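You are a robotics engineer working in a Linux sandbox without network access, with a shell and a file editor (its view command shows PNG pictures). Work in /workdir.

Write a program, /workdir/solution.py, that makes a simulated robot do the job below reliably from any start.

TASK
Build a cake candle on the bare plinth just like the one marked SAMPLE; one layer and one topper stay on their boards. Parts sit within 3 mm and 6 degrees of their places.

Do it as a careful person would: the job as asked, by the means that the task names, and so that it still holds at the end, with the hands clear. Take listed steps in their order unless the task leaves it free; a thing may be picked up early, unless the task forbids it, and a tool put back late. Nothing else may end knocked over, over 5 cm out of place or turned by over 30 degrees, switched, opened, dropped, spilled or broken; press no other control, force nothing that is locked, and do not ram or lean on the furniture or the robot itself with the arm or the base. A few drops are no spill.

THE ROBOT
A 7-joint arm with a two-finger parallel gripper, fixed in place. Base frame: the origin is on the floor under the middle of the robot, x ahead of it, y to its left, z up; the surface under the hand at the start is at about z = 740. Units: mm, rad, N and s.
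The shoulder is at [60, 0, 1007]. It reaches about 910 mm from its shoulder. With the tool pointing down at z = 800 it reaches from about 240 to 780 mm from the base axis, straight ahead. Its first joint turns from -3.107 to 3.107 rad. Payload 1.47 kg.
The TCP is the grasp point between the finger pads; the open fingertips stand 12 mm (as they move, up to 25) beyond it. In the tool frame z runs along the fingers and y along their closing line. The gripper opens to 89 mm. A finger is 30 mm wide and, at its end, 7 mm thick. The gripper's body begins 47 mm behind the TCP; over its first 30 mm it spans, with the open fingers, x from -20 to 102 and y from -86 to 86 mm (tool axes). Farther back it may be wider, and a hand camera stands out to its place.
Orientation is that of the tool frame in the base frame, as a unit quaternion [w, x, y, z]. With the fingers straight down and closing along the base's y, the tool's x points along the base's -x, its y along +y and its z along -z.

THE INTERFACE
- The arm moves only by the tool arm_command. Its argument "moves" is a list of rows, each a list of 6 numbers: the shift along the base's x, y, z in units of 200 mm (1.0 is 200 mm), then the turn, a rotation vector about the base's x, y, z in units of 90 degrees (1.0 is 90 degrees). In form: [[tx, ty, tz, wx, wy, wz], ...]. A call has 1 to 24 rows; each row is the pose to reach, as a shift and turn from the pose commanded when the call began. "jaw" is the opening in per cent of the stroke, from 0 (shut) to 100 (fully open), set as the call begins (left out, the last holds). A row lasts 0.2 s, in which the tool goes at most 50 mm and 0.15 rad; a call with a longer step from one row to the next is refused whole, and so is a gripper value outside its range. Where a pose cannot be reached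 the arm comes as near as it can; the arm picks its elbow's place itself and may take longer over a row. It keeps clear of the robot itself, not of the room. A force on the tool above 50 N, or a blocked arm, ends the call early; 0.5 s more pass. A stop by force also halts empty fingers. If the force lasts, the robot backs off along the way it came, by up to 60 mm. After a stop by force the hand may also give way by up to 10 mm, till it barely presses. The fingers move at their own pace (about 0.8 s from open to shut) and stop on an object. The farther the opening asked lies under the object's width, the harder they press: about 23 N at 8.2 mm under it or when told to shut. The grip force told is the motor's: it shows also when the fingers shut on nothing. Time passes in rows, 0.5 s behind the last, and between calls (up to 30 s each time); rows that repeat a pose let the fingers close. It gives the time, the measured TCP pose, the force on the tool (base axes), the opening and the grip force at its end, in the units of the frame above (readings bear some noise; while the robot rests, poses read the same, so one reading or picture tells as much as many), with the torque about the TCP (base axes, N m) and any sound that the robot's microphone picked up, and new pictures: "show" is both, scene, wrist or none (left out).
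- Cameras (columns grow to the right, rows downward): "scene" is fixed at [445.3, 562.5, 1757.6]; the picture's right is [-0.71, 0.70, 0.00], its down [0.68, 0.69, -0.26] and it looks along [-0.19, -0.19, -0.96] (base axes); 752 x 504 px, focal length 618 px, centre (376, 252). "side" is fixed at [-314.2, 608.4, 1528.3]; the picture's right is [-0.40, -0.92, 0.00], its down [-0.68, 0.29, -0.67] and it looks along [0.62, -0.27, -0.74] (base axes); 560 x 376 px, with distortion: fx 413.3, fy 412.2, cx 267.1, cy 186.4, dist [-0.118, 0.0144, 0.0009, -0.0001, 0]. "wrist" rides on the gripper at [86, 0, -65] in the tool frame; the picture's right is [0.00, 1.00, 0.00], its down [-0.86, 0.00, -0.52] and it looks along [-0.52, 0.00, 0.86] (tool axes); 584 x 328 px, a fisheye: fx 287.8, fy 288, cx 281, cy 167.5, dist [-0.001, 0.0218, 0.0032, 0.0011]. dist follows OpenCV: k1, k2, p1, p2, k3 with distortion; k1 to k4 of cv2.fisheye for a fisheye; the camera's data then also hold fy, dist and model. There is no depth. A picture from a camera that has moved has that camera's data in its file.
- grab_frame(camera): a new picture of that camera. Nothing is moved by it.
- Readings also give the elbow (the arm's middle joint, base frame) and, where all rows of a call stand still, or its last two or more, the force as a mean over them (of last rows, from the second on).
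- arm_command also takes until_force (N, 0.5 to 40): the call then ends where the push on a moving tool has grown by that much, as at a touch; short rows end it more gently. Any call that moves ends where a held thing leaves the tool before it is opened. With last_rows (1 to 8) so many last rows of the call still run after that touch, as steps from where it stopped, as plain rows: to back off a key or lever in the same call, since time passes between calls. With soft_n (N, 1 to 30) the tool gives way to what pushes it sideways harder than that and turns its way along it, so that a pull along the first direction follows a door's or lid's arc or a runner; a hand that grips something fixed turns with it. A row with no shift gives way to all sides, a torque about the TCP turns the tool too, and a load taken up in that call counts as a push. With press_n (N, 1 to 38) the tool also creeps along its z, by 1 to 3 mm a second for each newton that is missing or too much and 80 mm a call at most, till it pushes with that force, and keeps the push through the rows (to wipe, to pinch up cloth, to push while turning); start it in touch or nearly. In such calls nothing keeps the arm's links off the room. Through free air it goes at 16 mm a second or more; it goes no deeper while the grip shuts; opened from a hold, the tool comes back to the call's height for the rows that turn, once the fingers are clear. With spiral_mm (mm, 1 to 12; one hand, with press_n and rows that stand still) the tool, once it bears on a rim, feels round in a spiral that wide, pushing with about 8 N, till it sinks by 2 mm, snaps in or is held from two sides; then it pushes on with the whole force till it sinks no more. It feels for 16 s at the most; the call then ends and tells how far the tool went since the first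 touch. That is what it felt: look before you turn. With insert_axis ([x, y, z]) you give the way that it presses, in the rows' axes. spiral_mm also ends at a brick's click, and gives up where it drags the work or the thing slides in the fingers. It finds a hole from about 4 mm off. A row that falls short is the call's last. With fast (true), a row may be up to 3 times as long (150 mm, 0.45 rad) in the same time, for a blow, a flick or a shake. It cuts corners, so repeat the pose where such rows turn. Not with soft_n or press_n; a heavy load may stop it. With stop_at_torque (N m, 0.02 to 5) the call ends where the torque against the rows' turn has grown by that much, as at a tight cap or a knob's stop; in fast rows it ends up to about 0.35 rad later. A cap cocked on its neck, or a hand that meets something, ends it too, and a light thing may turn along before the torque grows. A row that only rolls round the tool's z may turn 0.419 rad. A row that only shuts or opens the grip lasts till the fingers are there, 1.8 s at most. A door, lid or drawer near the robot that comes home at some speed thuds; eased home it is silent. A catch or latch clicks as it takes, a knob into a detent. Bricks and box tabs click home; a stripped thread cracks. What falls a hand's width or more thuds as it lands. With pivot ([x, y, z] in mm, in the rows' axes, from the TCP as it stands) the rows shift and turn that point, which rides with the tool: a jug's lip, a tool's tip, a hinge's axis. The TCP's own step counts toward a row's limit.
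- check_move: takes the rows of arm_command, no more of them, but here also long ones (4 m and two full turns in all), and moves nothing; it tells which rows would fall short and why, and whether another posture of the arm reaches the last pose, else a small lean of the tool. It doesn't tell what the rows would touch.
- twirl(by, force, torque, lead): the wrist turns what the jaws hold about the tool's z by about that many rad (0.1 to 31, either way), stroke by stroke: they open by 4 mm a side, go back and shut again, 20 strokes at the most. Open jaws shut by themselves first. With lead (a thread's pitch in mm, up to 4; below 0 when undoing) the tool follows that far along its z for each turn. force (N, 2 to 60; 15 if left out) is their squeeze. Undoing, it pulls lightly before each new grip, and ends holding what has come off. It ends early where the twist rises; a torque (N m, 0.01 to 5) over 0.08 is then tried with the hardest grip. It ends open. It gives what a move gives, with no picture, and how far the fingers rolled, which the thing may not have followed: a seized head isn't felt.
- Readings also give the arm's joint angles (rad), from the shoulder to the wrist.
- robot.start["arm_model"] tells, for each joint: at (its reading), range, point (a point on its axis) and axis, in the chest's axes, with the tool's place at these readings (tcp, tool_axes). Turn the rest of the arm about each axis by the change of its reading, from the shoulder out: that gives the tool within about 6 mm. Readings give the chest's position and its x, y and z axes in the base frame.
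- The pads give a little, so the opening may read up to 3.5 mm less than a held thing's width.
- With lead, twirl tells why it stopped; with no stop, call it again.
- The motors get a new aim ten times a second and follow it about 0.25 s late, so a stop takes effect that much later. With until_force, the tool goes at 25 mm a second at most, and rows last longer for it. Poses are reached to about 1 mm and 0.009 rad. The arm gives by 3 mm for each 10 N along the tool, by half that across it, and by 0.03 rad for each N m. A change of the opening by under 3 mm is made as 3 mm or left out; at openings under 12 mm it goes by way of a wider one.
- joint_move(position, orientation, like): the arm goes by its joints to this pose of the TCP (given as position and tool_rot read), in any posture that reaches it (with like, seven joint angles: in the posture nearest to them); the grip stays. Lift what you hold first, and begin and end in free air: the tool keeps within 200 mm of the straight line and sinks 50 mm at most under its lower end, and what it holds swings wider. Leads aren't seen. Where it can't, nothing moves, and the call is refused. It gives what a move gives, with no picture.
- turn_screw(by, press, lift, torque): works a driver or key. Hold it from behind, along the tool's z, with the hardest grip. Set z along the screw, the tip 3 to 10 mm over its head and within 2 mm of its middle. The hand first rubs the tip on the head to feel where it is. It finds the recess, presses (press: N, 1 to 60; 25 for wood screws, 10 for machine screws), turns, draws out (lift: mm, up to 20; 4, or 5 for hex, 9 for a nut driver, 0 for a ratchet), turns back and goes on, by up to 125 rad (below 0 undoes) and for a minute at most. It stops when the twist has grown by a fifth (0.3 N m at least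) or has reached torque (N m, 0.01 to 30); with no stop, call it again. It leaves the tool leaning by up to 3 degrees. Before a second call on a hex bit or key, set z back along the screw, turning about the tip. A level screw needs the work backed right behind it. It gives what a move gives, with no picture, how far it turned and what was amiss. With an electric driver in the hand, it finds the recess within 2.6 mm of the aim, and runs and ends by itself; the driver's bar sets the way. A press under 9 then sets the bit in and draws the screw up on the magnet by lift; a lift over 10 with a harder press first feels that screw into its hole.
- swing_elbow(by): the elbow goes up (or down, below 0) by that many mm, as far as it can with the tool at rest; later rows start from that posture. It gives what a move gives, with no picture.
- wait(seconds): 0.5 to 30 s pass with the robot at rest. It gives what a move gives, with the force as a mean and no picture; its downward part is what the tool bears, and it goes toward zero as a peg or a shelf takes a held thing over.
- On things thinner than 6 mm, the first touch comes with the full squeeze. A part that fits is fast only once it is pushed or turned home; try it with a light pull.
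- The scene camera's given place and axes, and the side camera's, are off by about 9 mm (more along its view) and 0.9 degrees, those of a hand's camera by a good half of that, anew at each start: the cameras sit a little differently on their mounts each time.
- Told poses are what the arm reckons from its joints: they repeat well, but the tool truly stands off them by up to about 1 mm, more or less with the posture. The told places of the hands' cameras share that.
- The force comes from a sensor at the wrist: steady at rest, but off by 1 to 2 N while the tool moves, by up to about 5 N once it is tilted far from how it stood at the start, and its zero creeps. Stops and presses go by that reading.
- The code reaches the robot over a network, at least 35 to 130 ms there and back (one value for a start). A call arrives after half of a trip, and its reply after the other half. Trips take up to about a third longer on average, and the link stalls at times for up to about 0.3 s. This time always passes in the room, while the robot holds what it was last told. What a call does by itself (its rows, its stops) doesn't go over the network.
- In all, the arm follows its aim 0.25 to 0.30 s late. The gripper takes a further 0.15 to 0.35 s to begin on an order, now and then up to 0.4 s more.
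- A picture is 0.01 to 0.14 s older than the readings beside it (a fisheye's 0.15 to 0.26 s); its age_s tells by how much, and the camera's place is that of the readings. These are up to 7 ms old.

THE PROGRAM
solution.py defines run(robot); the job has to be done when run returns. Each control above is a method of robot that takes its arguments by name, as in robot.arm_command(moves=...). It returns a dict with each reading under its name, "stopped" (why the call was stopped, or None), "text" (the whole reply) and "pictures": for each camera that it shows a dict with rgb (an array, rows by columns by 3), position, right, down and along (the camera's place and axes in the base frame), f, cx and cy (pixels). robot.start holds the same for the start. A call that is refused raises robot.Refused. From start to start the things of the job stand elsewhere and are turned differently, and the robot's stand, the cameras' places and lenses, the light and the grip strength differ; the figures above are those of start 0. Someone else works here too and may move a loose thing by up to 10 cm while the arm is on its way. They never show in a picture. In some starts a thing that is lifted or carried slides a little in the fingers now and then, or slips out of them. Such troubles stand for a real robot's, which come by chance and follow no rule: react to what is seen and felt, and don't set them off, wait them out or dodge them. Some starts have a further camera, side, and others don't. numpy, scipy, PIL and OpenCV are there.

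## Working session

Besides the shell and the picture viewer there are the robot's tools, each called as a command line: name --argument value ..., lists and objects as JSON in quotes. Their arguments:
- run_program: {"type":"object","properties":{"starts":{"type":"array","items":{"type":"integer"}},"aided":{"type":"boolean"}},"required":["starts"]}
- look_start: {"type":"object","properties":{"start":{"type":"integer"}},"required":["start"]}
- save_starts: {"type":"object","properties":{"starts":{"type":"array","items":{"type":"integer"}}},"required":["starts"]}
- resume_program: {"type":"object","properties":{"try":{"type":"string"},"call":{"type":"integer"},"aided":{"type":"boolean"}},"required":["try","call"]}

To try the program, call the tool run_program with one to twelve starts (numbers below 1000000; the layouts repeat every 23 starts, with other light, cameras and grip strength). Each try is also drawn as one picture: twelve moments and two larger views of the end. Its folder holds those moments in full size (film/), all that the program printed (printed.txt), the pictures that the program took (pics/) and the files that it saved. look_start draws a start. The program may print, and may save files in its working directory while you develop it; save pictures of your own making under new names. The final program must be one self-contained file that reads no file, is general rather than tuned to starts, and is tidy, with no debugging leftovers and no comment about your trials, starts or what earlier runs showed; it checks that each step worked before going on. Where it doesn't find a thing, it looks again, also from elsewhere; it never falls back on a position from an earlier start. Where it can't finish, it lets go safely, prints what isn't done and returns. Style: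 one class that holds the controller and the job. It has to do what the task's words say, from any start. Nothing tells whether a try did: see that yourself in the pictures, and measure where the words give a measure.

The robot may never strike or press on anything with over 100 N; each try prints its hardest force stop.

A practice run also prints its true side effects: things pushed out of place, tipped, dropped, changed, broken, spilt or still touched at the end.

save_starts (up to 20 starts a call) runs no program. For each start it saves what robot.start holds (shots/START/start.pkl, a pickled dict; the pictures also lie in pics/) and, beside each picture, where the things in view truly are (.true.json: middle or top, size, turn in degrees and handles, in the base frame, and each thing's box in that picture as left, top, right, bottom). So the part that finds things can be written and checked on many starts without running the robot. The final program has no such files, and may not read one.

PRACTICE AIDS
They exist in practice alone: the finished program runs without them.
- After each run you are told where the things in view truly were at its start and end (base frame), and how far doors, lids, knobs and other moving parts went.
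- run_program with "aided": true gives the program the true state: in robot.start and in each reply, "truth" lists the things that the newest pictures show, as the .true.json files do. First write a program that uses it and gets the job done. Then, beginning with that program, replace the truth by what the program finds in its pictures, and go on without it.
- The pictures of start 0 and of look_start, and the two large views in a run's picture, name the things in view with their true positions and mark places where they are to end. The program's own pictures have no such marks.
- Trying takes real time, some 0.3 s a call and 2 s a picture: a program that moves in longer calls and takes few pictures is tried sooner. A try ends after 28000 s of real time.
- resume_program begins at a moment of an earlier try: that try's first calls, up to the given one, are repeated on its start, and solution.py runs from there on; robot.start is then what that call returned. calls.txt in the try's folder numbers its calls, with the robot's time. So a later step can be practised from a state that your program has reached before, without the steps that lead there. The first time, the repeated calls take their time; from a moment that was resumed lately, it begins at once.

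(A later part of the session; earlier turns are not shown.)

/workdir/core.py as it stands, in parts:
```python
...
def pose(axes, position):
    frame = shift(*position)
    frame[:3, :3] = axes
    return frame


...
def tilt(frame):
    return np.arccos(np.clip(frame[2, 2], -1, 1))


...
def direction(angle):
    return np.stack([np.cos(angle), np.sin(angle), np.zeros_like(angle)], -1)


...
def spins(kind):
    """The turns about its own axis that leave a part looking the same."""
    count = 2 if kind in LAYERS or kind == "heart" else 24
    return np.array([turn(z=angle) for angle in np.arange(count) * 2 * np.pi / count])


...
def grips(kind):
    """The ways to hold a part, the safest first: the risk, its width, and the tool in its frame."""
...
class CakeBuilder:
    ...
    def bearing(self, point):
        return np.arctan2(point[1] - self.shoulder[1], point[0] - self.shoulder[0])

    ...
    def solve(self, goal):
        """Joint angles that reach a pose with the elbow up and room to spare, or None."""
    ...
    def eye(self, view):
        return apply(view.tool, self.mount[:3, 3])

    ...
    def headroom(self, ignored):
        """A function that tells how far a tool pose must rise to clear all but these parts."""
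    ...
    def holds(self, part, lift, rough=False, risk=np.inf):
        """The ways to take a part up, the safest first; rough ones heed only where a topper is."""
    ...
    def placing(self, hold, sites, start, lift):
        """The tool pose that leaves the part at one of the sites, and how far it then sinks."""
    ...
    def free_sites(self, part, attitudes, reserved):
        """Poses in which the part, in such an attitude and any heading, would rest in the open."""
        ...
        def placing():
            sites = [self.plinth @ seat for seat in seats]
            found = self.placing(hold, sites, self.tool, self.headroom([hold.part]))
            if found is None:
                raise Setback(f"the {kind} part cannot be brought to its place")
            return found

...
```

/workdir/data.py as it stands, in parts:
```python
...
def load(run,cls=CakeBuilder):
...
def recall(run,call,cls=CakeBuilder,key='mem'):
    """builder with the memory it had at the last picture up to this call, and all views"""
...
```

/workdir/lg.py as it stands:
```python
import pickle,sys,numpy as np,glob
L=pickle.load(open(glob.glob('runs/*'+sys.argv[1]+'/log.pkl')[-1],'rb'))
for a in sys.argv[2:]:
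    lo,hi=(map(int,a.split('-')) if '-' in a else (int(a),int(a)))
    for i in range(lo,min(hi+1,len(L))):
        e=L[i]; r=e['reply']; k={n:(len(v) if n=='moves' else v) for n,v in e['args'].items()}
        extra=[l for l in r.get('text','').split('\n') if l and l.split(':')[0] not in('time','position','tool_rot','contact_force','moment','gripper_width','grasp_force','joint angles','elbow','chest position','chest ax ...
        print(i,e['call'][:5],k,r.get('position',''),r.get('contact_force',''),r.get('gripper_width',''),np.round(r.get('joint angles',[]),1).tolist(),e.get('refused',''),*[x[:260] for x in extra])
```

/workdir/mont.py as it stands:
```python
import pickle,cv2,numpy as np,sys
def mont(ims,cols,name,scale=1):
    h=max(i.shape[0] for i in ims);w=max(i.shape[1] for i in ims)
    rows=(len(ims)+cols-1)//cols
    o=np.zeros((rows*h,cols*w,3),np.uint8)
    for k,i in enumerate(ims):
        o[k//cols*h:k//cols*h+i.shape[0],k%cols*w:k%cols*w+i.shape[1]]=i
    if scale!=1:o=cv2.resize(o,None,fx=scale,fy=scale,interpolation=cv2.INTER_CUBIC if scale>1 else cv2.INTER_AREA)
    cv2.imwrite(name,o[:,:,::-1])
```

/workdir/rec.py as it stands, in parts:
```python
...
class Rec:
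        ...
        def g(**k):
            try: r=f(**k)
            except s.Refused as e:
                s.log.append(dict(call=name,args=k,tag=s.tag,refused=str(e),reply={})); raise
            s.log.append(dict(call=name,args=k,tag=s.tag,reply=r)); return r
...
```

run_program --starts '[317,318,319,320,321,322,323,324]' --aided true

```text
start 317: the program ran to its end; ended at 992 s after 520 calls; force stops 0; side effects: none; picture: runs/028_start317/film.png
truly, at the start (base frame, mm): cake plinth middle [397.0, 471.0, 791.0], turned -119.0 degrees; brown wax layer middle [538.0, 370.0, 758.0], turned -24.0 degrees; pink wax layer middle [472.0, 224.0, 758.0], turned -24.0 degrees; yellow wax layer middle [177.0, 604.0, 758.0], turned -62.0 degrees; cream wax layer middle [505.0, 297.0, 758.0], turned -24.0 degrees; white wax layer middle [248.0, 642.0, 758.0], turned -62.0 degrees; cream swirl middle [119.0, 573.0, 761.0], turned -62.0 degrees; cream swirl middle [445.0, 164.0, 761.0], turned -24.0 degrees; wax macaron middle [493.0, 143.0, 756.0], turned -24.0 degrees; wax heart middle [398.0, 186.0, 759.0], turned -24.0 degrees; wax strawberry middle [95.0, 618.0, 759.0], turned -62.0 degrees; macaron layer board middle [491.0, 266.0, 751.0], turned -24.0 degrees; wax blueberry middle [144.0, 527.0, 756.0], turned -62.0 degrees
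truly, at the end (base frame, mm): cake plinth middle [401.0, 472.0, 791.0], turned -118.0 degrees; brown wax layer middle [401.0, 473.0, 762.0], turned 63.0 degrees; pink wax layer middle [401.0, 473.0, 774.0], turned 62.0 degrees; yellow wax layer middle [401.0, 472.0, 786.0], turned -118.0 degrees; cream wax layer middle [401.0, 472.0, 798.0], turned 61.0 degrees; white wax layer middle [401.0, 472.0, 810.0], turned -117.0 degrees; cream swirl middle [413.0, 496.0, 825.0], turned -134.0 degrees; cream swirl middle [389.0, 450.0, 825.0], turned 21.0 degrees; wax macaron middle [487.0, 421.0, 765.0], turned -6.0 degrees; wax heart middle [401.0, 472.0, 823.0], turned 63.0 degrees; wax strawberry middle [377.0, 425.0, 823.0], turned 176.0 degrees; wax blueberry middle [144.0, 527.0, 756.0], turned -61.0 degrees; strawberry layer board middle [218.0, 626.0, 751.0], turned -62.0 degrees; macaron layer board middle [491.0, 266.0, 751.0], turned -24.0 degrees; green wax layer middle [318.0, 680.0, 758.0], turned -62.0 degrees; sample cake candle middle [554.0, 599.0, 791.0], turned -61.0 degrees
FAILED macaron 284
t 992.0 cpu 215 calls 521

start 318: the program ran to its end; ended at 565 s after 342 calls; force stops 0; side effects: none; picture: runs/028_start318/film.png
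truly, at the start (base frame, mm): cake plinth middle [335.0, 493.0, 791.0], turned -40.0 degrees; brown wax layer middle [611.0, 313.0, 758.0], turned -64.0 degrees; pink wax layer middle [467.0, 243.0, 758.0], turned -64.0 degrees; yellow wax layer middle [91.0, 564.0, 758.0], turned -48.0 degrees; cream wax layer middle [539.0, 278.0, 758.0], turned -64.0 degrees; white wax layer middle [151.0, 618.0, 758.0], turned -48.0 degrees; cream swirl middle [42.0, 520.0, 761.0], turned -48.0 degrees; cream swirl middle [407.0, 214.0, 761.0], turned -64.0 degrees; wax macaron middle [430.0, 168.0, 756.0], turned -64.0 degrees; wax heart middle [385.0, 261.0, 759.0], turned -64.0 degrees; wax strawberry middle [7.0, 559.0, 759.0], turned -48.0 degrees; wax blueberry middle [77.0, 481.0, 756.0], turned -48.0 degrees; strawberry layer board middle [125.0, 595.0, 751.0], turned -48.0 degrees
truly, at the end (base frame, mm): cake plinth middle [335.0, 493.0, 791.0], turned -40.0 degrees; brown wax layer middle [335.0, 494.0, 762.0], turned -40.0 degrees; pink wax layer middle [336.0, 493.0, 774.0], turned -41.0 degrees; yellow wax layer middle [335.0, 494.0, 786.0], turned -41.0 degrees; cream wax layer middle [335.0, 493.0, 798.0], turned -40.0 degrees; white wax layer middle [336.0, 493.0, 810.0], turned -40.0 degrees; cream swirl middle [355.0, 476.0, 825.0], turned 25.0 degrees; cream swirl middle [315.0, 509.0, 825.0], turned -48.0 degrees; wax macaron middle [296.0, 526.0, 820.0], turned -87.0 degrees; wax heart middle [336.0, 493.0, 823.0], turned -40.0 degrees; wax strawberry middle [376.0, 460.0, 823.0], turned -104.0 degrees; wax blueberry middle [77.0, 481.0, 756.0], turned -48.0 degrees; strawberry layer board middle [125.0, 595.0, 751.0], turned -48.0 degrees; green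 wax layer middle [210.0, 671.0, 758.0], turned -48.0 degrees; sample cake candle middle [475.0, 576.0, 791.0], turned -72.0 degrees; macaron layer board middle [508.0, 263.0, 751.0], turned -64.0 degrees
t 564.8 cpu 39 calls 343

start 319: the program ran to its end; ended at 825 s after 476 calls; force stops 0; side effects: none; picture: runs/028_start319/film.png
truly, at the start (base frame, mm): cake plinth middle [425.0, 519.0, 791.0], turned 19.0 degrees; brown wax layer middle [610.0, 455.0, 758.0], turned -44.0 degrees; pink wax layer middle [499.0, 340.0, 758.0], turned -44.0 degrees; yellow wax layer middle [183.0, 680.0, 758.0], turned -33.0 degrees; cream wax layer middle [555.0, 398.0, 758.0], turned -44.0 degrees; white wax layer middle [227.0, 747.0, 758.0], turned -33.0 degrees; cream swirl middle [147.0, 624.0, 761.0], turned -33.0 degrees; cream swirl middle [454.0, 292.0, 761.0], turned -44.0 degrees; wax macaron middle [491.0, 256.0, 756.0], turned -44.0 degrees; wax heart middle [416.0, 328.0, 759.0], turned -44.0 degrees; wax strawberry middle [103.0, 653.0, 759.0], turned -33.0 degrees; wax blueberry middle [190.0, 596.0, 756.0], turned -33.0 degrees
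truly, at the end (base frame, mm): cake plinth middle [425.0, 519.0, 791.0], turned 19.0 degrees; brown wax layer middle [425.0, 519.0, 762.0], turned 19.0 degrees; pink wax layer middle [425.0, 519.0, 774.0], turned 19.0 degrees; yellow wax layer middle [425.0, 519.0, 786.0], turned 19.0 degrees; cream wax layer middle [425.0, 519.0, 798.0], turned 19.0 degrees; white wax layer middle [426.0, 519.0, 810.0], turned 19.0 degrees; cream swirl middle [449.0, 527.0, 825.0], turned -5.0 degrees; cream swirl middle [401.0, 510.0, 825.0], turned -48.0 degrees; wax macaron middle [376.0, 502.0, 820.0], turned -165.0 degrees; wax heart middle [425.0, 519.0, 823.0], turned 20.0 degrees; wax strawberry middle [474.0, 536.0, 823.0], turned 117.0 degrees; macaron layer board middle [531.0, 373.0, 751.0], turned -44.0 degrees; wax blueberry middle [191.0, 596.0, 756.0], turned -33.0 degrees; strawberry layer board middle [208.0, 718.0, 751.0], turned -33.0 degrees; sample cake candle middle [537.0, 727.0, 791.0], turned -62.0 degrees; green wax layer middle [271.0, 813.0, 758.0], turned -33.0 degrees
t 824.7 cpu 108 calls 477

start 320: the program ran to its end; ended at 618 s after 368 calls; force stops 0; side effects: none; picture: runs/028_start320/film.png
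truly, at the start (base frame, mm): cake plinth middle [425.0, 370.0, 791.0], turned 28.0 degrees; brown wax layer middle [693.0, 255.0, 758.0], turned -66.0 degrees; pink wax layer middle [546.0, 190.0, 758.0], turned -66.0 degrees; yellow wax layer middle [183.0, 498.0, 758.0], turned -50.0 degrees; cream wax layer middle [619.0, 222.0, 758.0], turned -66.0 degrees; white wax layer middle [244.0, 549.0, 758.0], turned -50.0 degrees; cream swirl middle [132.0, 456.0, 761.0], turned -50.0 degrees; cream swirl middle [486.0, 163.0, 761.0], turned -66.0 degrees; wax macaron middle [507.0, 116.0, 756.0], turned -66.0 degrees; wax heart middle [465.0, 211.0, 759.0], turned -66.0 degrees; wax strawberry middle [48.0, 525.0, 756.0], turned 131.0 degrees; wax blueberry middle [165.0, 416.0, 756.0], turned -50.0 degrees; sample cake candle middle [537.0, 535.0, 791.0], turned -19.0 degrees; strawberry layer board middle [218.0, 527.0, 751.0], turned -50.0 degrees
truly, at the end (base frame, mm): cake plinth middle [425.0, 370.0, 791.0], turned 28.0 degrees; brown wax layer middle [425.0, 370.0, 762.0], turned 28.0 degrees; pink wax layer middle [425.0, 370.0, 774.0], turned 28.0 degrees; yellow wax layer middle [425.0, 371.0, 786.0], turned -152.0 degrees; cream wax layer middle [426.0, 370.0, 798.0], turned 28.0 degrees; white wax layer middle [425.0, 370.0, 810.0], turned -152.0 degrees; cream swirl middle [403.0, 358.0, 825.0], turned 171.0 degrees; cream swirl middle [449.0, 383.0, 825.0], turned -71.0 degrees; wax macaron middle [379.0, 346.0, 820.0], turned 92.0 degrees; wax heart middle [426.0, 370.0, 823.0], turned -152.0 degrees; wax strawberry middle [471.0, 395.0, 823.0], turned -150.0 degrees; wax blueberry middle [165.0, 416.0, 756.0], turned -50.0 degrees; strawberry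 layer board middle [218.0, 527.0, 751.0], turned -50.0 degrees; sample cake candle middle [537.0, 535.0, 791.0], turned -19.0 degrees; green wax layer middle [306.0, 600.0, 758.0], turned -50.0 degrees; macaron layer board middle [588.0, 209.0, 751.0], turned -66.0 degrees
t 618.1 cpu 55 calls 369

start 321: the program ran to its end; ended at 889 s after 509 calls; force stops 0; side effects: none; picture: runs/028_start321/film.png
truly, at the start (base frame, mm): cake plinth middle [292.0, 405.0, 791.0], turned -43.0 degrees; brown wax layer middle [585.0, 293.0, 758.0], turned -61.0 degrees; pink wax layer middle [445.0, 216.0, 758.0], turned -61.0 degrees; yellow wax layer middle [112.0, 510.0, 758.0], turned -43.0 degrees; cream wax layer middle [515.0, 254.0, 758.0], turned -61.0 degrees; white wax layer middle [167.0, 568.0, 758.0], turned -43.0 degrees; cream swirl middle [67.0, 462.0, 761.0], turned -43.0 degrees; cream swirl middle [387.0, 184.0, 761.0], turned -61.0 degrees; wax macaron middle [412.0, 139.0, 756.0], turned -61.0 degrees; wax heart middle [362.0, 230.0, 759.0], turned -61.0 degrees; wax strawberry middle [29.0, 497.0, 759.0], turned -43.0 degrees; wax blueberry middle [104.0, 426.0, 756.0], turned -43.0 degrees; strawberry layer board middle [144.0, 543.0, 751.0], turned -43.0 degrees; green wax layer middle [222.0, 626.0, 758.0], turned -43.0 degrees; sample cake candle middle [445.0, 580.0, 791.0], turned -51.0 degrees
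truly, at the end (base frame, mm): cake plinth middle [291.0, 400.0, 791.0], turned -48.0 degrees; brown wax layer middle [290.0, 400.0, 762.0], turned -49.0 degrees; pink wax layer middle [291.0, 400.0, 774.0], turned -48.0 degrees; yellow wax layer middle [291.0, 401.0, 786.0], turned -48.0 degrees; cream wax layer middle [290.0, 400.0, 798.0], turned -48.0 degrees; white wax layer middle [290.0, 400.0, 810.0], turned -48.0 degrees; cream swirl middle [308.0, 380.0, 825.0], turned 41.0 degrees; cream swirl middle [467.0, 224.0, 760.0], turned 103.0 degrees; wax macaron middle [292.0, 489.0, 755.0], turned -155.0 degrees; wax heart middle [290.0, 400.0, 823.0], turned -47.0 degrees; wax strawberry middle [325.0, 362.0, 823.0], turned -35.0 degrees; macaron layer board middle [485.0, 238.0, 751.0], turned -61.0 degrees; sample cake candle middle [445.0, 580.0, 791.0], turned -51.0 degrees; wax blueberry middle [105.0, 426.0, 756.0], turned -43.0 degrees
FAILED swirl 313
t 889.4 cpu 91 calls 510

start 322: the program ran to its end; ended at 797 s after 483 calls; force stops 0; side effects: none; picture: runs/028_start322/film.png
truly, at the start (base frame, mm): cake plinth middle [406.0, 480.0, 791.0], turned -131.0 degrees; brown wax layer middle [548.0, 394.0, 758.0], turned -36.0 degrees; pink wax layer middle [455.0, 264.0, 758.0], turned -36.0 degrees; yellow wax layer middle [150.0, 637.0, 758.0], turned -57.0 degrees; cream wax layer middle [502.0, 329.0, 758.0], turned -36.0 degrees; white wax layer middle [217.0, 681.0, 758.0], turned -57.0 degrees; cream swirl middle [95.0, 600.0, 761.0], turned -57.0 degrees; cream swirl middle [417.0, 210.0, 761.0], turned -36.0 degrees; wax macaron middle [459.0, 180.0, 756.0], turned -36.0 degrees; wax heart middle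 [374.0, 240.0, 759.0], turned -36.0 degrees; wax strawberry middle [66.0, 644.0, 759.0], turned -57.0 degrees; macaron layer board middle [482.0, 301.0, 751.0], turned -36.0 degrees
truly, at the end (base frame, mm): cake plinth middle [406.0, 480.0, 791.0], turned -131.0 degrees; brown wax layer middle [405.0, 480.0, 762.0], turned 49.0 degrees; pink wax layer middle [406.0, 480.0, 774.0], turned 49.0 degrees; yellow wax layer middle [406.0, 480.0, 786.0], turned -131.0 degrees; cream wax layer middle [407.0, 480.0, 798.0], turned 49.0 degrees; white wax layer middle [406.0, 479.0, 810.0], turned -131.0 degrees; cream swirl middle [423.0, 500.0, 825.0], turned -143.0 degrees; cream swirl middle [389.0, 460.0, 825.0], turned 44.0 degrees; wax macaron middle [441.0, 518.0, 820.0], turned -42.0 degrees; wax heart middle [406.0, 480.0, 823.0], turned -132.0 degrees; wax strawberry middle [371.0, 440.0, 823.0], turned 127.0 degrees; macaron layer board middle [482.0, 301.0, 751.0], turned -36.0 degrees; wax blueberry middle [123.0, 557.0, 756.0], turned -57.0 degrees; sample cake candle middle [500.0, 621.0, 791.0], turned -53.0 degrees; strawberry layer board middle [188.0, 662.0, 751.0], turned -57.0 degrees; green wax layer middle [284.0, 725.0, 758.0], turned -57.0 degrees
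t 796.7 cpu 79 calls 484

start 323: the program ran to its end; ended at 1203 s after 692 calls; force stops 0; side effects: none; picture: runs/028_start323/film.png
truly, at the start (base frame, mm): cake plinth middle [453.0, 558.0, 791.0], turned -151.0 degrees; brown wax layer middle [622.0, 425.0, 758.0], turned -40.0 degrees; pink wax layer middle [519.0, 303.0, 758.0], turned -40.0 degrees; yellow wax layer middle [232.0, 658.0, 758.0], turned -50.0 degrees; cream wax layer middle [571.0, 364.0, 758.0], turned -40.0 degrees; white wax layer middle [293.0, 710.0, 758.0], turned -50.0 degrees; cream swirl middle [181.0, 616.0, 761.0], turned -50.0 degrees; cream swirl middle [477.0, 252.0, 761.0], turned -40.0 degrees; wax macaron middle [516.0, 219.0, 756.0], turned -40.0 degrees; wax heart middle [437.0, 286.0, 759.0], turned -40.0 degrees; wax strawberry middle [148.0, 656.0, 759.0], turned -50.0 degrees; macaron layer board middle [549.0, 338.0, 751.0], turned -40.0 degrees
truly, at the end (base frame, mm): cake plinth middle [381.0, 496.0, 791.0], turned -157.0 degrees; brown wax layer middle [381.0, 497.0, 762.0], turned 24.0 degrees; pink wax layer middle [382.0, 496.0, 774.0], turned 23.0 degrees; yellow wax layer middle [381.0, 497.0, 786.0], turned 23.0 degrees; cream wax layer middle [381.0, 496.0, 798.0], turned 23.0 degrees; white wax layer middle [381.0, 496.0, 810.0], turned 24.0 degrees; cream swirl middle [405.0, 507.0, 825.0], turned -134.0 degrees; cream swirl middle [357.0, 486.0, 825.0], turned -46.0 degrees; wax macaron middle [334.0, 475.0, 820.0], turned -170.0 degrees; wax heart middle [500.0, 360.0, 758.0], turned -179.0 degrees; wax strawberry middle [429.0, 518.0, 823.0], turned -80.0 degrees; wax blueberry middle [215.0, 576.0, 756.0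], turned -50.0 degrees; macaron layer board middle [549.0, 338.0, 751.0], turned -40.0 degrees; strawberry layer board middle [267.0, 688.0, 751.0], turned -50.0 degrees; green wax layer middle [355.0, 761.0, 758.0], turned -50.0 degrees; sample cake candle middle [597.0, 674.0, 791.0], turned -65.0 degrees
FAILED heart 242
t 1202.7 cpu 240 calls 693

start 324: the program ran to its end; ended at 708 s after 403 calls; force stops 0; side effects: none; picture: runs/028_start324/film.png
truly, at the start (base frame, mm): cake plinth middle [390.0, 507.0, 791.0], turned -55.0 degrees; brown wax layer middle [616.0, 313.0, 758.0], turned -47.0 degrees; pink wax layer middle [498.0, 204.0, 758.0], turned -47.0 degrees; yellow wax layer middle [149.0, 616.0, 758.0], turned -23.0 degrees; cream wax layer middle [557.0, 258.0, 758.0], turned -47.0 degrees; white wax layer middle [181.0, 690.0, 758.0], turned -23.0 degrees; cream swirl middle [123.0, 556.0, 761.0], turned -23.0 degrees; cream swirl middle [450.0, 160.0, 761.0], turned -47.0 degrees; wax macaron middle [485.0, 121.0, 756.0], turned -47.0 degrees; wax heart middle [414.0, 198.0, 759.0], turned -47.0 degrees; wax strawberry middle [75.0, 576.0, 759.0], turned -23.0 degrees; macaron layer board middle [532.0, 235.0, 751.0], turned -47.0 degrees
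truly, at the end (base frame, mm): cake plinth middle [390.0, 507.0, 791.0], turned -55.0 degrees; brown wax layer middle [390.0, 507.0, 762.0], turned -55.0 degrees; pink wax layer middle [390.0, 506.0, 774.0], turned -55.0 degrees; yellow wax layer middle [390.0, 508.0, 786.0], turned -54.0 degrees; cream wax layer middle [390.0, 507.0, 798.0], turned -55.0 degrees; white wax layer middle [391.0, 507.0, 810.0], turned -55.0 degrees; cream swirl middle [405.0, 486.0, 825.0], turned -78.0 degrees; cream swirl middle [375.0, 529.0, 825.0], turned -12.0 degrees; wax macaron middle [361.0, 549.0, 820.0], turned -93.0 degrees; wax heart middle [391.0, 507.0, 823.0], turned -55.0 degrees; wax strawberry middle [421.0, 464.0, 823.0], turned 65.0 degrees; wax blueberry middle [171.0, 535.0, 756.0], turned -23.0 degrees; strawberry layer board middle [167.0, 659.0, 751.0], turned -23.0 degrees; sample cake candle middle [540.0, 564.0, 791.0], turned -20.0 degrees; green wax layer middle [212.0, 763.0, 758.0], turned -23.0 degrees; macaron layer board middle [532.0, 235.0, 751.0], turned -47.0 degrees
t 707.5 cpu 69 calls 404
```

```bash
cd /workdir && cat > nn.sh <<'E'
#!/bin/bash
# nn.sh run from to
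awk -v a=$2 -v b=$3 '$1>=a && $1<=b' $(ls -d runs/*$1|tail -1)/notes.txt | grep -v -E " plinth \(|measured| seat " | sed -e 's/\.0\([],]\)/\1/g' -e 's/## Setback: the/##/' -e 's/   truth/T/' | uniq -f1 | cut -c1-${4:-120}
E
chmod +x nn.sh; ./nn.sh 028_start317 284 430 | grep -v close | head -34; echo; ./nn.sh 028_start321 313 450 | head -30
```

```text
 287 T macaron [493, 143, 756] tilt 0 yaw -24.0 | found [-1.8, -0.4, 1.5] tilt 0
 287 pick macaron [-0, 0, 27.4] 0.0 
 297 FORCED DROP macaron [485, 420, 891]
 298 ## macaron part slipped out of the fingers.
 302 T macaron [487, 421, 765] tilt 0 yaw -6.0 | found [-0.7, -1.4, 10.1] tilt 180
 302 pick macaron [1.7, 3, -5.4] 2.6 
 305 ## macaron part has been moved.
 334 T macaron [487, 421, 765] tilt 0 yaw -6.0 | found [-1.2, -1.6, 8.3] tilt 180
 334 pick macaron [-4.4, -2.6, -8.9] 2.4 
 337 ## macaron part has been moved.
 342 T macaron [487, 421, 765] tilt 0 yaw -6.0 | found [-1.1, -1.3, 9.2] tilt 180
 342 pick macaron [-3.3, -0.9, -5.4] 2.6 
 345 ## macaron part has been moved.
 376 T macaron [487, 421, 765] tilt 0 yaw -6.0 | found [-0.7, -1.3, 9.8] tilt 180
 376 pick macaron [-1.7, -3, -5.4] 2.6 
 379 ## macaron part has been moved.
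 384 T macaron [487, 421, 765] tilt 0 yaw -6.0 | found [-0.9, -1.4, 8.2] tilt 180
 384 pick macaron [-2.6, 4.4, -8.9] 2.4 
 387 ## macaron part has been moved.
 416 T macaron [487, 421, 765] tilt 0 yaw -6.0 | found [-0.9, -1.4, 9.1] tilt 180
 416 pick macaron [-1.7, -3, -5.4] 2.6 
 419 ## macaron part has been moved.
 424 T macaron [487, 421, 765] tilt 0 yaw -6.0 | found [-0.6, -1.7, 10.9] tilt 180
 424 pick macaron [-7.8, 2.1, -6.2] 2.4 
 427 ## macaron part has been moved.

 316 T swirl [386, 185, 761] tilt 0 yaw -61.0 | found [0.6, -0.5, -0] tilt 0
 316 pick swirl [0, 0, 26.4] 0.0 
 319 close swirl 0.52 [0.6, 0.5, 0]
 326 FORCED DROP swirl [272, 422, 881]
 327 ## swirl part slipped out of the fingers.
 331 T swirl [220, 367, 748] tilt 128 yaw 74.0 | found [0.1, -0.6, 0.3] tilt 128
 331 pick swirl [4.9, 18.4, -9.6] 2.6 
 336 close swirl 0.58 [0.2, 0.4, 0]
 339 aside swirl [396, 175, 788] 1.57
 350 T swirl [424, 166, 762] tilt 90 yaw -55.0 | found [-0.4, -0.5, 1] tilt 90
 350 pick swirl [-0.5, 16.1, 9.2] 1.57 rough
 353 close swirl 0.48 [0.5, 0.5, 0]
 356 aside swirl [427, 159, 779] 1.57
 366 T swirl [427, 159, 762] tilt 90 yaw -58.0 | found [0.2, -0.1, 1] tilt 90
 366 pick swirl [-1.1, 16.1, 6.1] 1.57 rough
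 369 close swirl 0.43 [0.5, 0.9, 0]
 372 aside swirl [425, 157, 779] 1.57
 382 T swirl [428, 159, 762] tilt 90 yaw -57.0 | found [-3.1, -0.7, 1] tilt 90
 382 pick swirl [-0, 19.2, 16.2] 0.8 
 385 close swirl 0.54 [0.4, 0.5, 0]
 396 lowered swirl 20.4 13.3
 397 pushed 20.3
 399 spiral 5.0
 405 T swirl [261, 423, 827] tilt 90 yaw -31.0 | found [0.5, -2.8, -0] tilt 90
 405 pick swirl [0.9, 16.1, 3.4] 1.57 rough
 407 close swirl 0.39 [-0.5, -1.7, 0]
 410 aside swirl [453, 216, 779] 1.57
 413 ## Setback: something is in the way of the swirl part.
 450 T swirl [244, 429, 824] tilt 128 yaw 116.0 | found [0.3, 0.4, 0.3] tilt 128
 450 pick swirl [4.8, 18, -12.2] 1.8 
```

```bash
cd /workdir && python3 lg.py 028_start321 393-400 406-413 | cut -c1-200 | sed 's/ mean force.*//'; python3 - <<'E'
import pickle
L=pickle.load(open('runs/028_start321/log.pkl','rb')); last=None
for i,e in enumerate(L):
    for t in e['reply'].get('truth',[]):
        if t['name']=='wax macaron' and t['centre']!=last and i>300: last=t['centre']; print(i,t['centre'],t.get('tilt'))
E
./nn.sh 028_start323 242 480 | grep -v close | head -30
```

```text
393 grab_ {'camera': 'wrist'}    []  taken
394 arm_c {'moves': 24} [257.1, 388.2, 886.0] [-0.2, -0.3, -0.4] 18.7 [0.9, 0.1, -0.1, 2.3, 0.8, 1.1, 0.5] 
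395 arm_c {'moves': 7} [286.6, 409.2, 889.0] [-0.2, -0.6, -0.6] 18.7 [0.8, 0.2, -0.1, 2.2, 0.9, 1.1, 0.9] 
396 arm_c {'moves': 7, 'until_force': 7.0} [286.6, 409.8, 865.9] [0.0, -0.8, 0.6] 18.5 [0.9, 0.2, -0.1, 2.2, 1.0, 1.1, 0.8]  stopped in row 5: the force on the tool changed by as much as was asked; th
397 arm_c {'moves': 4, 'until_force': 14.0} [286.8, 410.0, 865.8] [0.0, -0.7, 1.0] 18.5 [0.9, 0.2, -0.1, 2.2, 1.0, 1.1, 0.8]  stopped in row 2: the force on the tool changed by as much as was asked; t
398 arm_c {'moves': 2, 'press_n': 10, 'spiral_mm': 5, 'insert_axis': [0, 0, -1]} [280.9, 413.8, 860.3] [-1.4, -1.5, 1.6] 18.5 [0.9, 0.2, -0.1, 2.2, 1.0, 1.1, 0.8] 
399 arm_c {'moves': 3, 'until_force': 7.0} [279.2, 413.3, 850.5] [-1.1, -1.2, -0.3] 18.5 [0.9, 0.3, -0.1, 2.2, 1.0, 1.1, 0.8]  stopped in row 3: the force on the tool changed by as much as was asked; 
400 arm_c {'moves': 3, 'jaw': 32.58426966292135} [279.7, 414.0, 850.5] [-0.1, -0.3, -0.2] 28.4 [0.9, 0.3, -0.1, 2.2, 1.0, 1.1, 0.8] 
406 arm_c {'moves': 10, 'jaw': 49.438202247191015} [260.7, 425.9, 888.3] [-0.1, -0.3, -0.5] 43.6 [1.2, 0.1, -0.1, 2.2, 0.0, 0.9, -0.7] 
407 grab_ {'camera': 'wrist'}    []  taken
408 arm_c {'moves': 7, 'until_force': 7.0} [259.5, 425.7, 842.6] [0.0, -0.2, -0.3] 43.6 [1.2, 0.2, -0.0, 2.2, 0.0, 0.8, -0.7] 
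409 arm_c {'moves': 3, 'jaw': 0.0} [260.6, 426.0, 842.8] [2.4, 2.3, -1.1] 24.0 [1.2, 0.2, -0.0, 2.2, 0.0, 0.7, -0.7] 
410 arm_c {'moves': 3} [259.3, 425.1, 888.0] [-0.1, -0.2, -0.4] 22.0 [1.2, 0.1, -0.0, 2.2, 0.0, 0.9, -0.7] 
411 arm_c {'moves': 10} [452.9, 216.3, 880.4] [0.0, 0.0, -0.3] 22.0 [0.8, 0.0, -0.3, 2.3, 0.0, 0.8, -1.4] 
412 arm_c {'moves': 5} [453.4, 215.5, 799.3] [-0.1, -0.3, -0.5] 22.0 [0.8, 0.2, -0.3, 2.3, 0.1, 0.6, -1.5] 
413 arm_c {'moves': 4, 'until_force': 7.0} [453.2, 216.6, 787.1] [-0.3, -0.7, 1.0] 22.0 [0.8, 0.3, -0.3, 2.3, 0.2, 0.6, -1.5]  stopped in row 3: the force on the tool changed by as much as was asked; 
301 [253.0, 440.0, 820.0] 0
398 [254.0, 440.0, 820.0] 0
399 [253.0, 441.0, 820.0] 0
409 [255.0, 441.0, 820.0] 1
410 [255.0, 438.0, 866.0] 3
411 [449.0, 230.0, 859.0] 3
412 [449.0, 229.0, 778.0] 3
413 [449.0, 230.0, 766.0] 3
414 [448.0, 230.0, 859.0] 3
415 [256.0, 439.0, 866.0] 3
416 [257.0, 440.0, 842.0] 3
417 [292.0, 489.0, 755.0] 135
 245 T heart [437, 286, 759] tilt 0 yaw -40.0 | found [0.2, 0.1, -0.1] tilt 0
 245 pick heart [0, 0, 27.9] 0.0 
 253 FORCED DROP heart [437, 318, 891]
 254 ## heart part slipped out of the fingers.
 258 T heart [406, 333, 756] tilt 180 yaw 123.0 | found [-5.5, 0.3, -11.2] tilt 53
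 258 ## heart part cannot be gripped.
 286 T heart [406, 333, 756] tilt 180 yaw 123.0 | found [-2.5, -8.9, -25.4] tilt 42
 286 ## heart part cannot be gripped.
 290 T heart [406, 333, 756] tilt 180 yaw 123.0 | found [-6.7, -4.9, -9.6] tilt 92
 290 pick heart [0, 20.7, 8.8] 1.61 rough
 296 aside heart [511, 384, 779] 1.61
 306 T heart [514, 381, 768] tilt 180 yaw 142.0 | found [1.3, -2.4, -2.5] tilt 41
 306 pick heart [-5, -0, 30.4] 0.0 
 309 ## heart part has been moved.
 344 T heart [514, 381, 768] tilt 180 yaw 142.0 | LOST [-0.5, 3.3, -9.1] tilt 0
 378 T heart [514, 381, 768] tilt 180 yaw 142.0 | found [3.7, 1.9, -17.4] tilt 24
 378 ## heart part cannot be gripped.
 382 T heart [514, 381, 768] tilt 180 yaw 142.0 | found [-5.7, -8.5, -28.1] tilt 45
 382 ## heart part cannot be gripped.
 414 T heart [514, 381, 768] tilt 180 yaw 142.0 | LOST [-1, 2.4, -9.1] tilt 0
 446 T heart [514, 381, 768] tilt 180 yaw 142.0 | LOST [-0.4, 1.9, -9.1] tilt 0
 454 T heart [514, 381, 768] tilt 180 yaw 142.0 | LOST [-132.7, 115.5, 14.9] tilt 0
 454 ## heart part was not found.
```

```bash
cd /workdir && cat > t46.py <<'E'
from data import *
b,V,L=recall('028_start321',350,key='mem2')
p=[q for q in b.parts if q.kind=='swirl' and tilt(q.pose)>1][0]; print(p.pose[:3,2:].T.round(2),'outward',direction(b.bearing(p.pose[:3,3])))
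S=b.free_sites(p,[np.eye(4)],()); print(len(S),np.unique(np.round([s[:3,3] for s in S]),axis=0).tolist())
lift=b.headroom([p]); H=list(b.holds(p,lift)); print(len(H),sorted({float(round(np.pi-tilt(h.grasp),1)) for h in H}))
for pit in (0.8,1.0,1.2):
    G=[g for _,w,g in grips('swirl') if abs(np.pi-tilt(g)-pit)<0.01 and g[0,2]*0==0]; T=[t for g in G for t in p.pose@spins('swirl')@g if t[2,2]<-0.7 and abs(t[2,1])<0.1]
    print(pit,len(T),sum(lift(t,(22,36)) is not None for t in T),sum(b.solve(t) is not None for t in T))
for h in H[:60:8]:
    goals=[g for g in S@h.grasp if g[2,2]<0.1 and abs(g[2,1])<0.6]
    print(round(np.pi-tilt(h.grasp),1),h.grasp[:3,3].round(1),len(goals),sum(lift(g,(h.width,h.width+7),15) is not None for g in goals),b.placing(h,S,h.taken,lift) is not None)
E
python3 t46.py
```

```text
[[  0.8    0.59   0.  ]
 [416.38 160.15 762.96]] outward [0.91 0.41 0.  ]
60 [[409.0, 172.0, 752.0], [419.0, 154.0, 752.0], [426.0, 182.0, 752.0], [429.0, 137.0, 752.0], [436.0, 164.0, 752.0]]
147 [1.0, 1.2, 1.4, 1.6, 1.8, 2.0]
0.8 70 10 35
1.0 35 10 35
1.2 35 12 35
1.0 [ 0.  19.5  6.3] 60 0 False
1.4 [ 0.  18.6  7.7] 60 26 False
1.0 [ 0.  21.2 12.1] 60 0 False
1.0 [ 0.  21.1  3.8] 60 0 False
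1.6 [ 0.  17.7 13. ] 60 0 False
1.6 [ 0.  20.6  8.9] 60 0 False
1.4 [ 0.  21.6  8.2] 60 26 False
1.4 [ 0.  20.7 -4.1] 60 0 False
```

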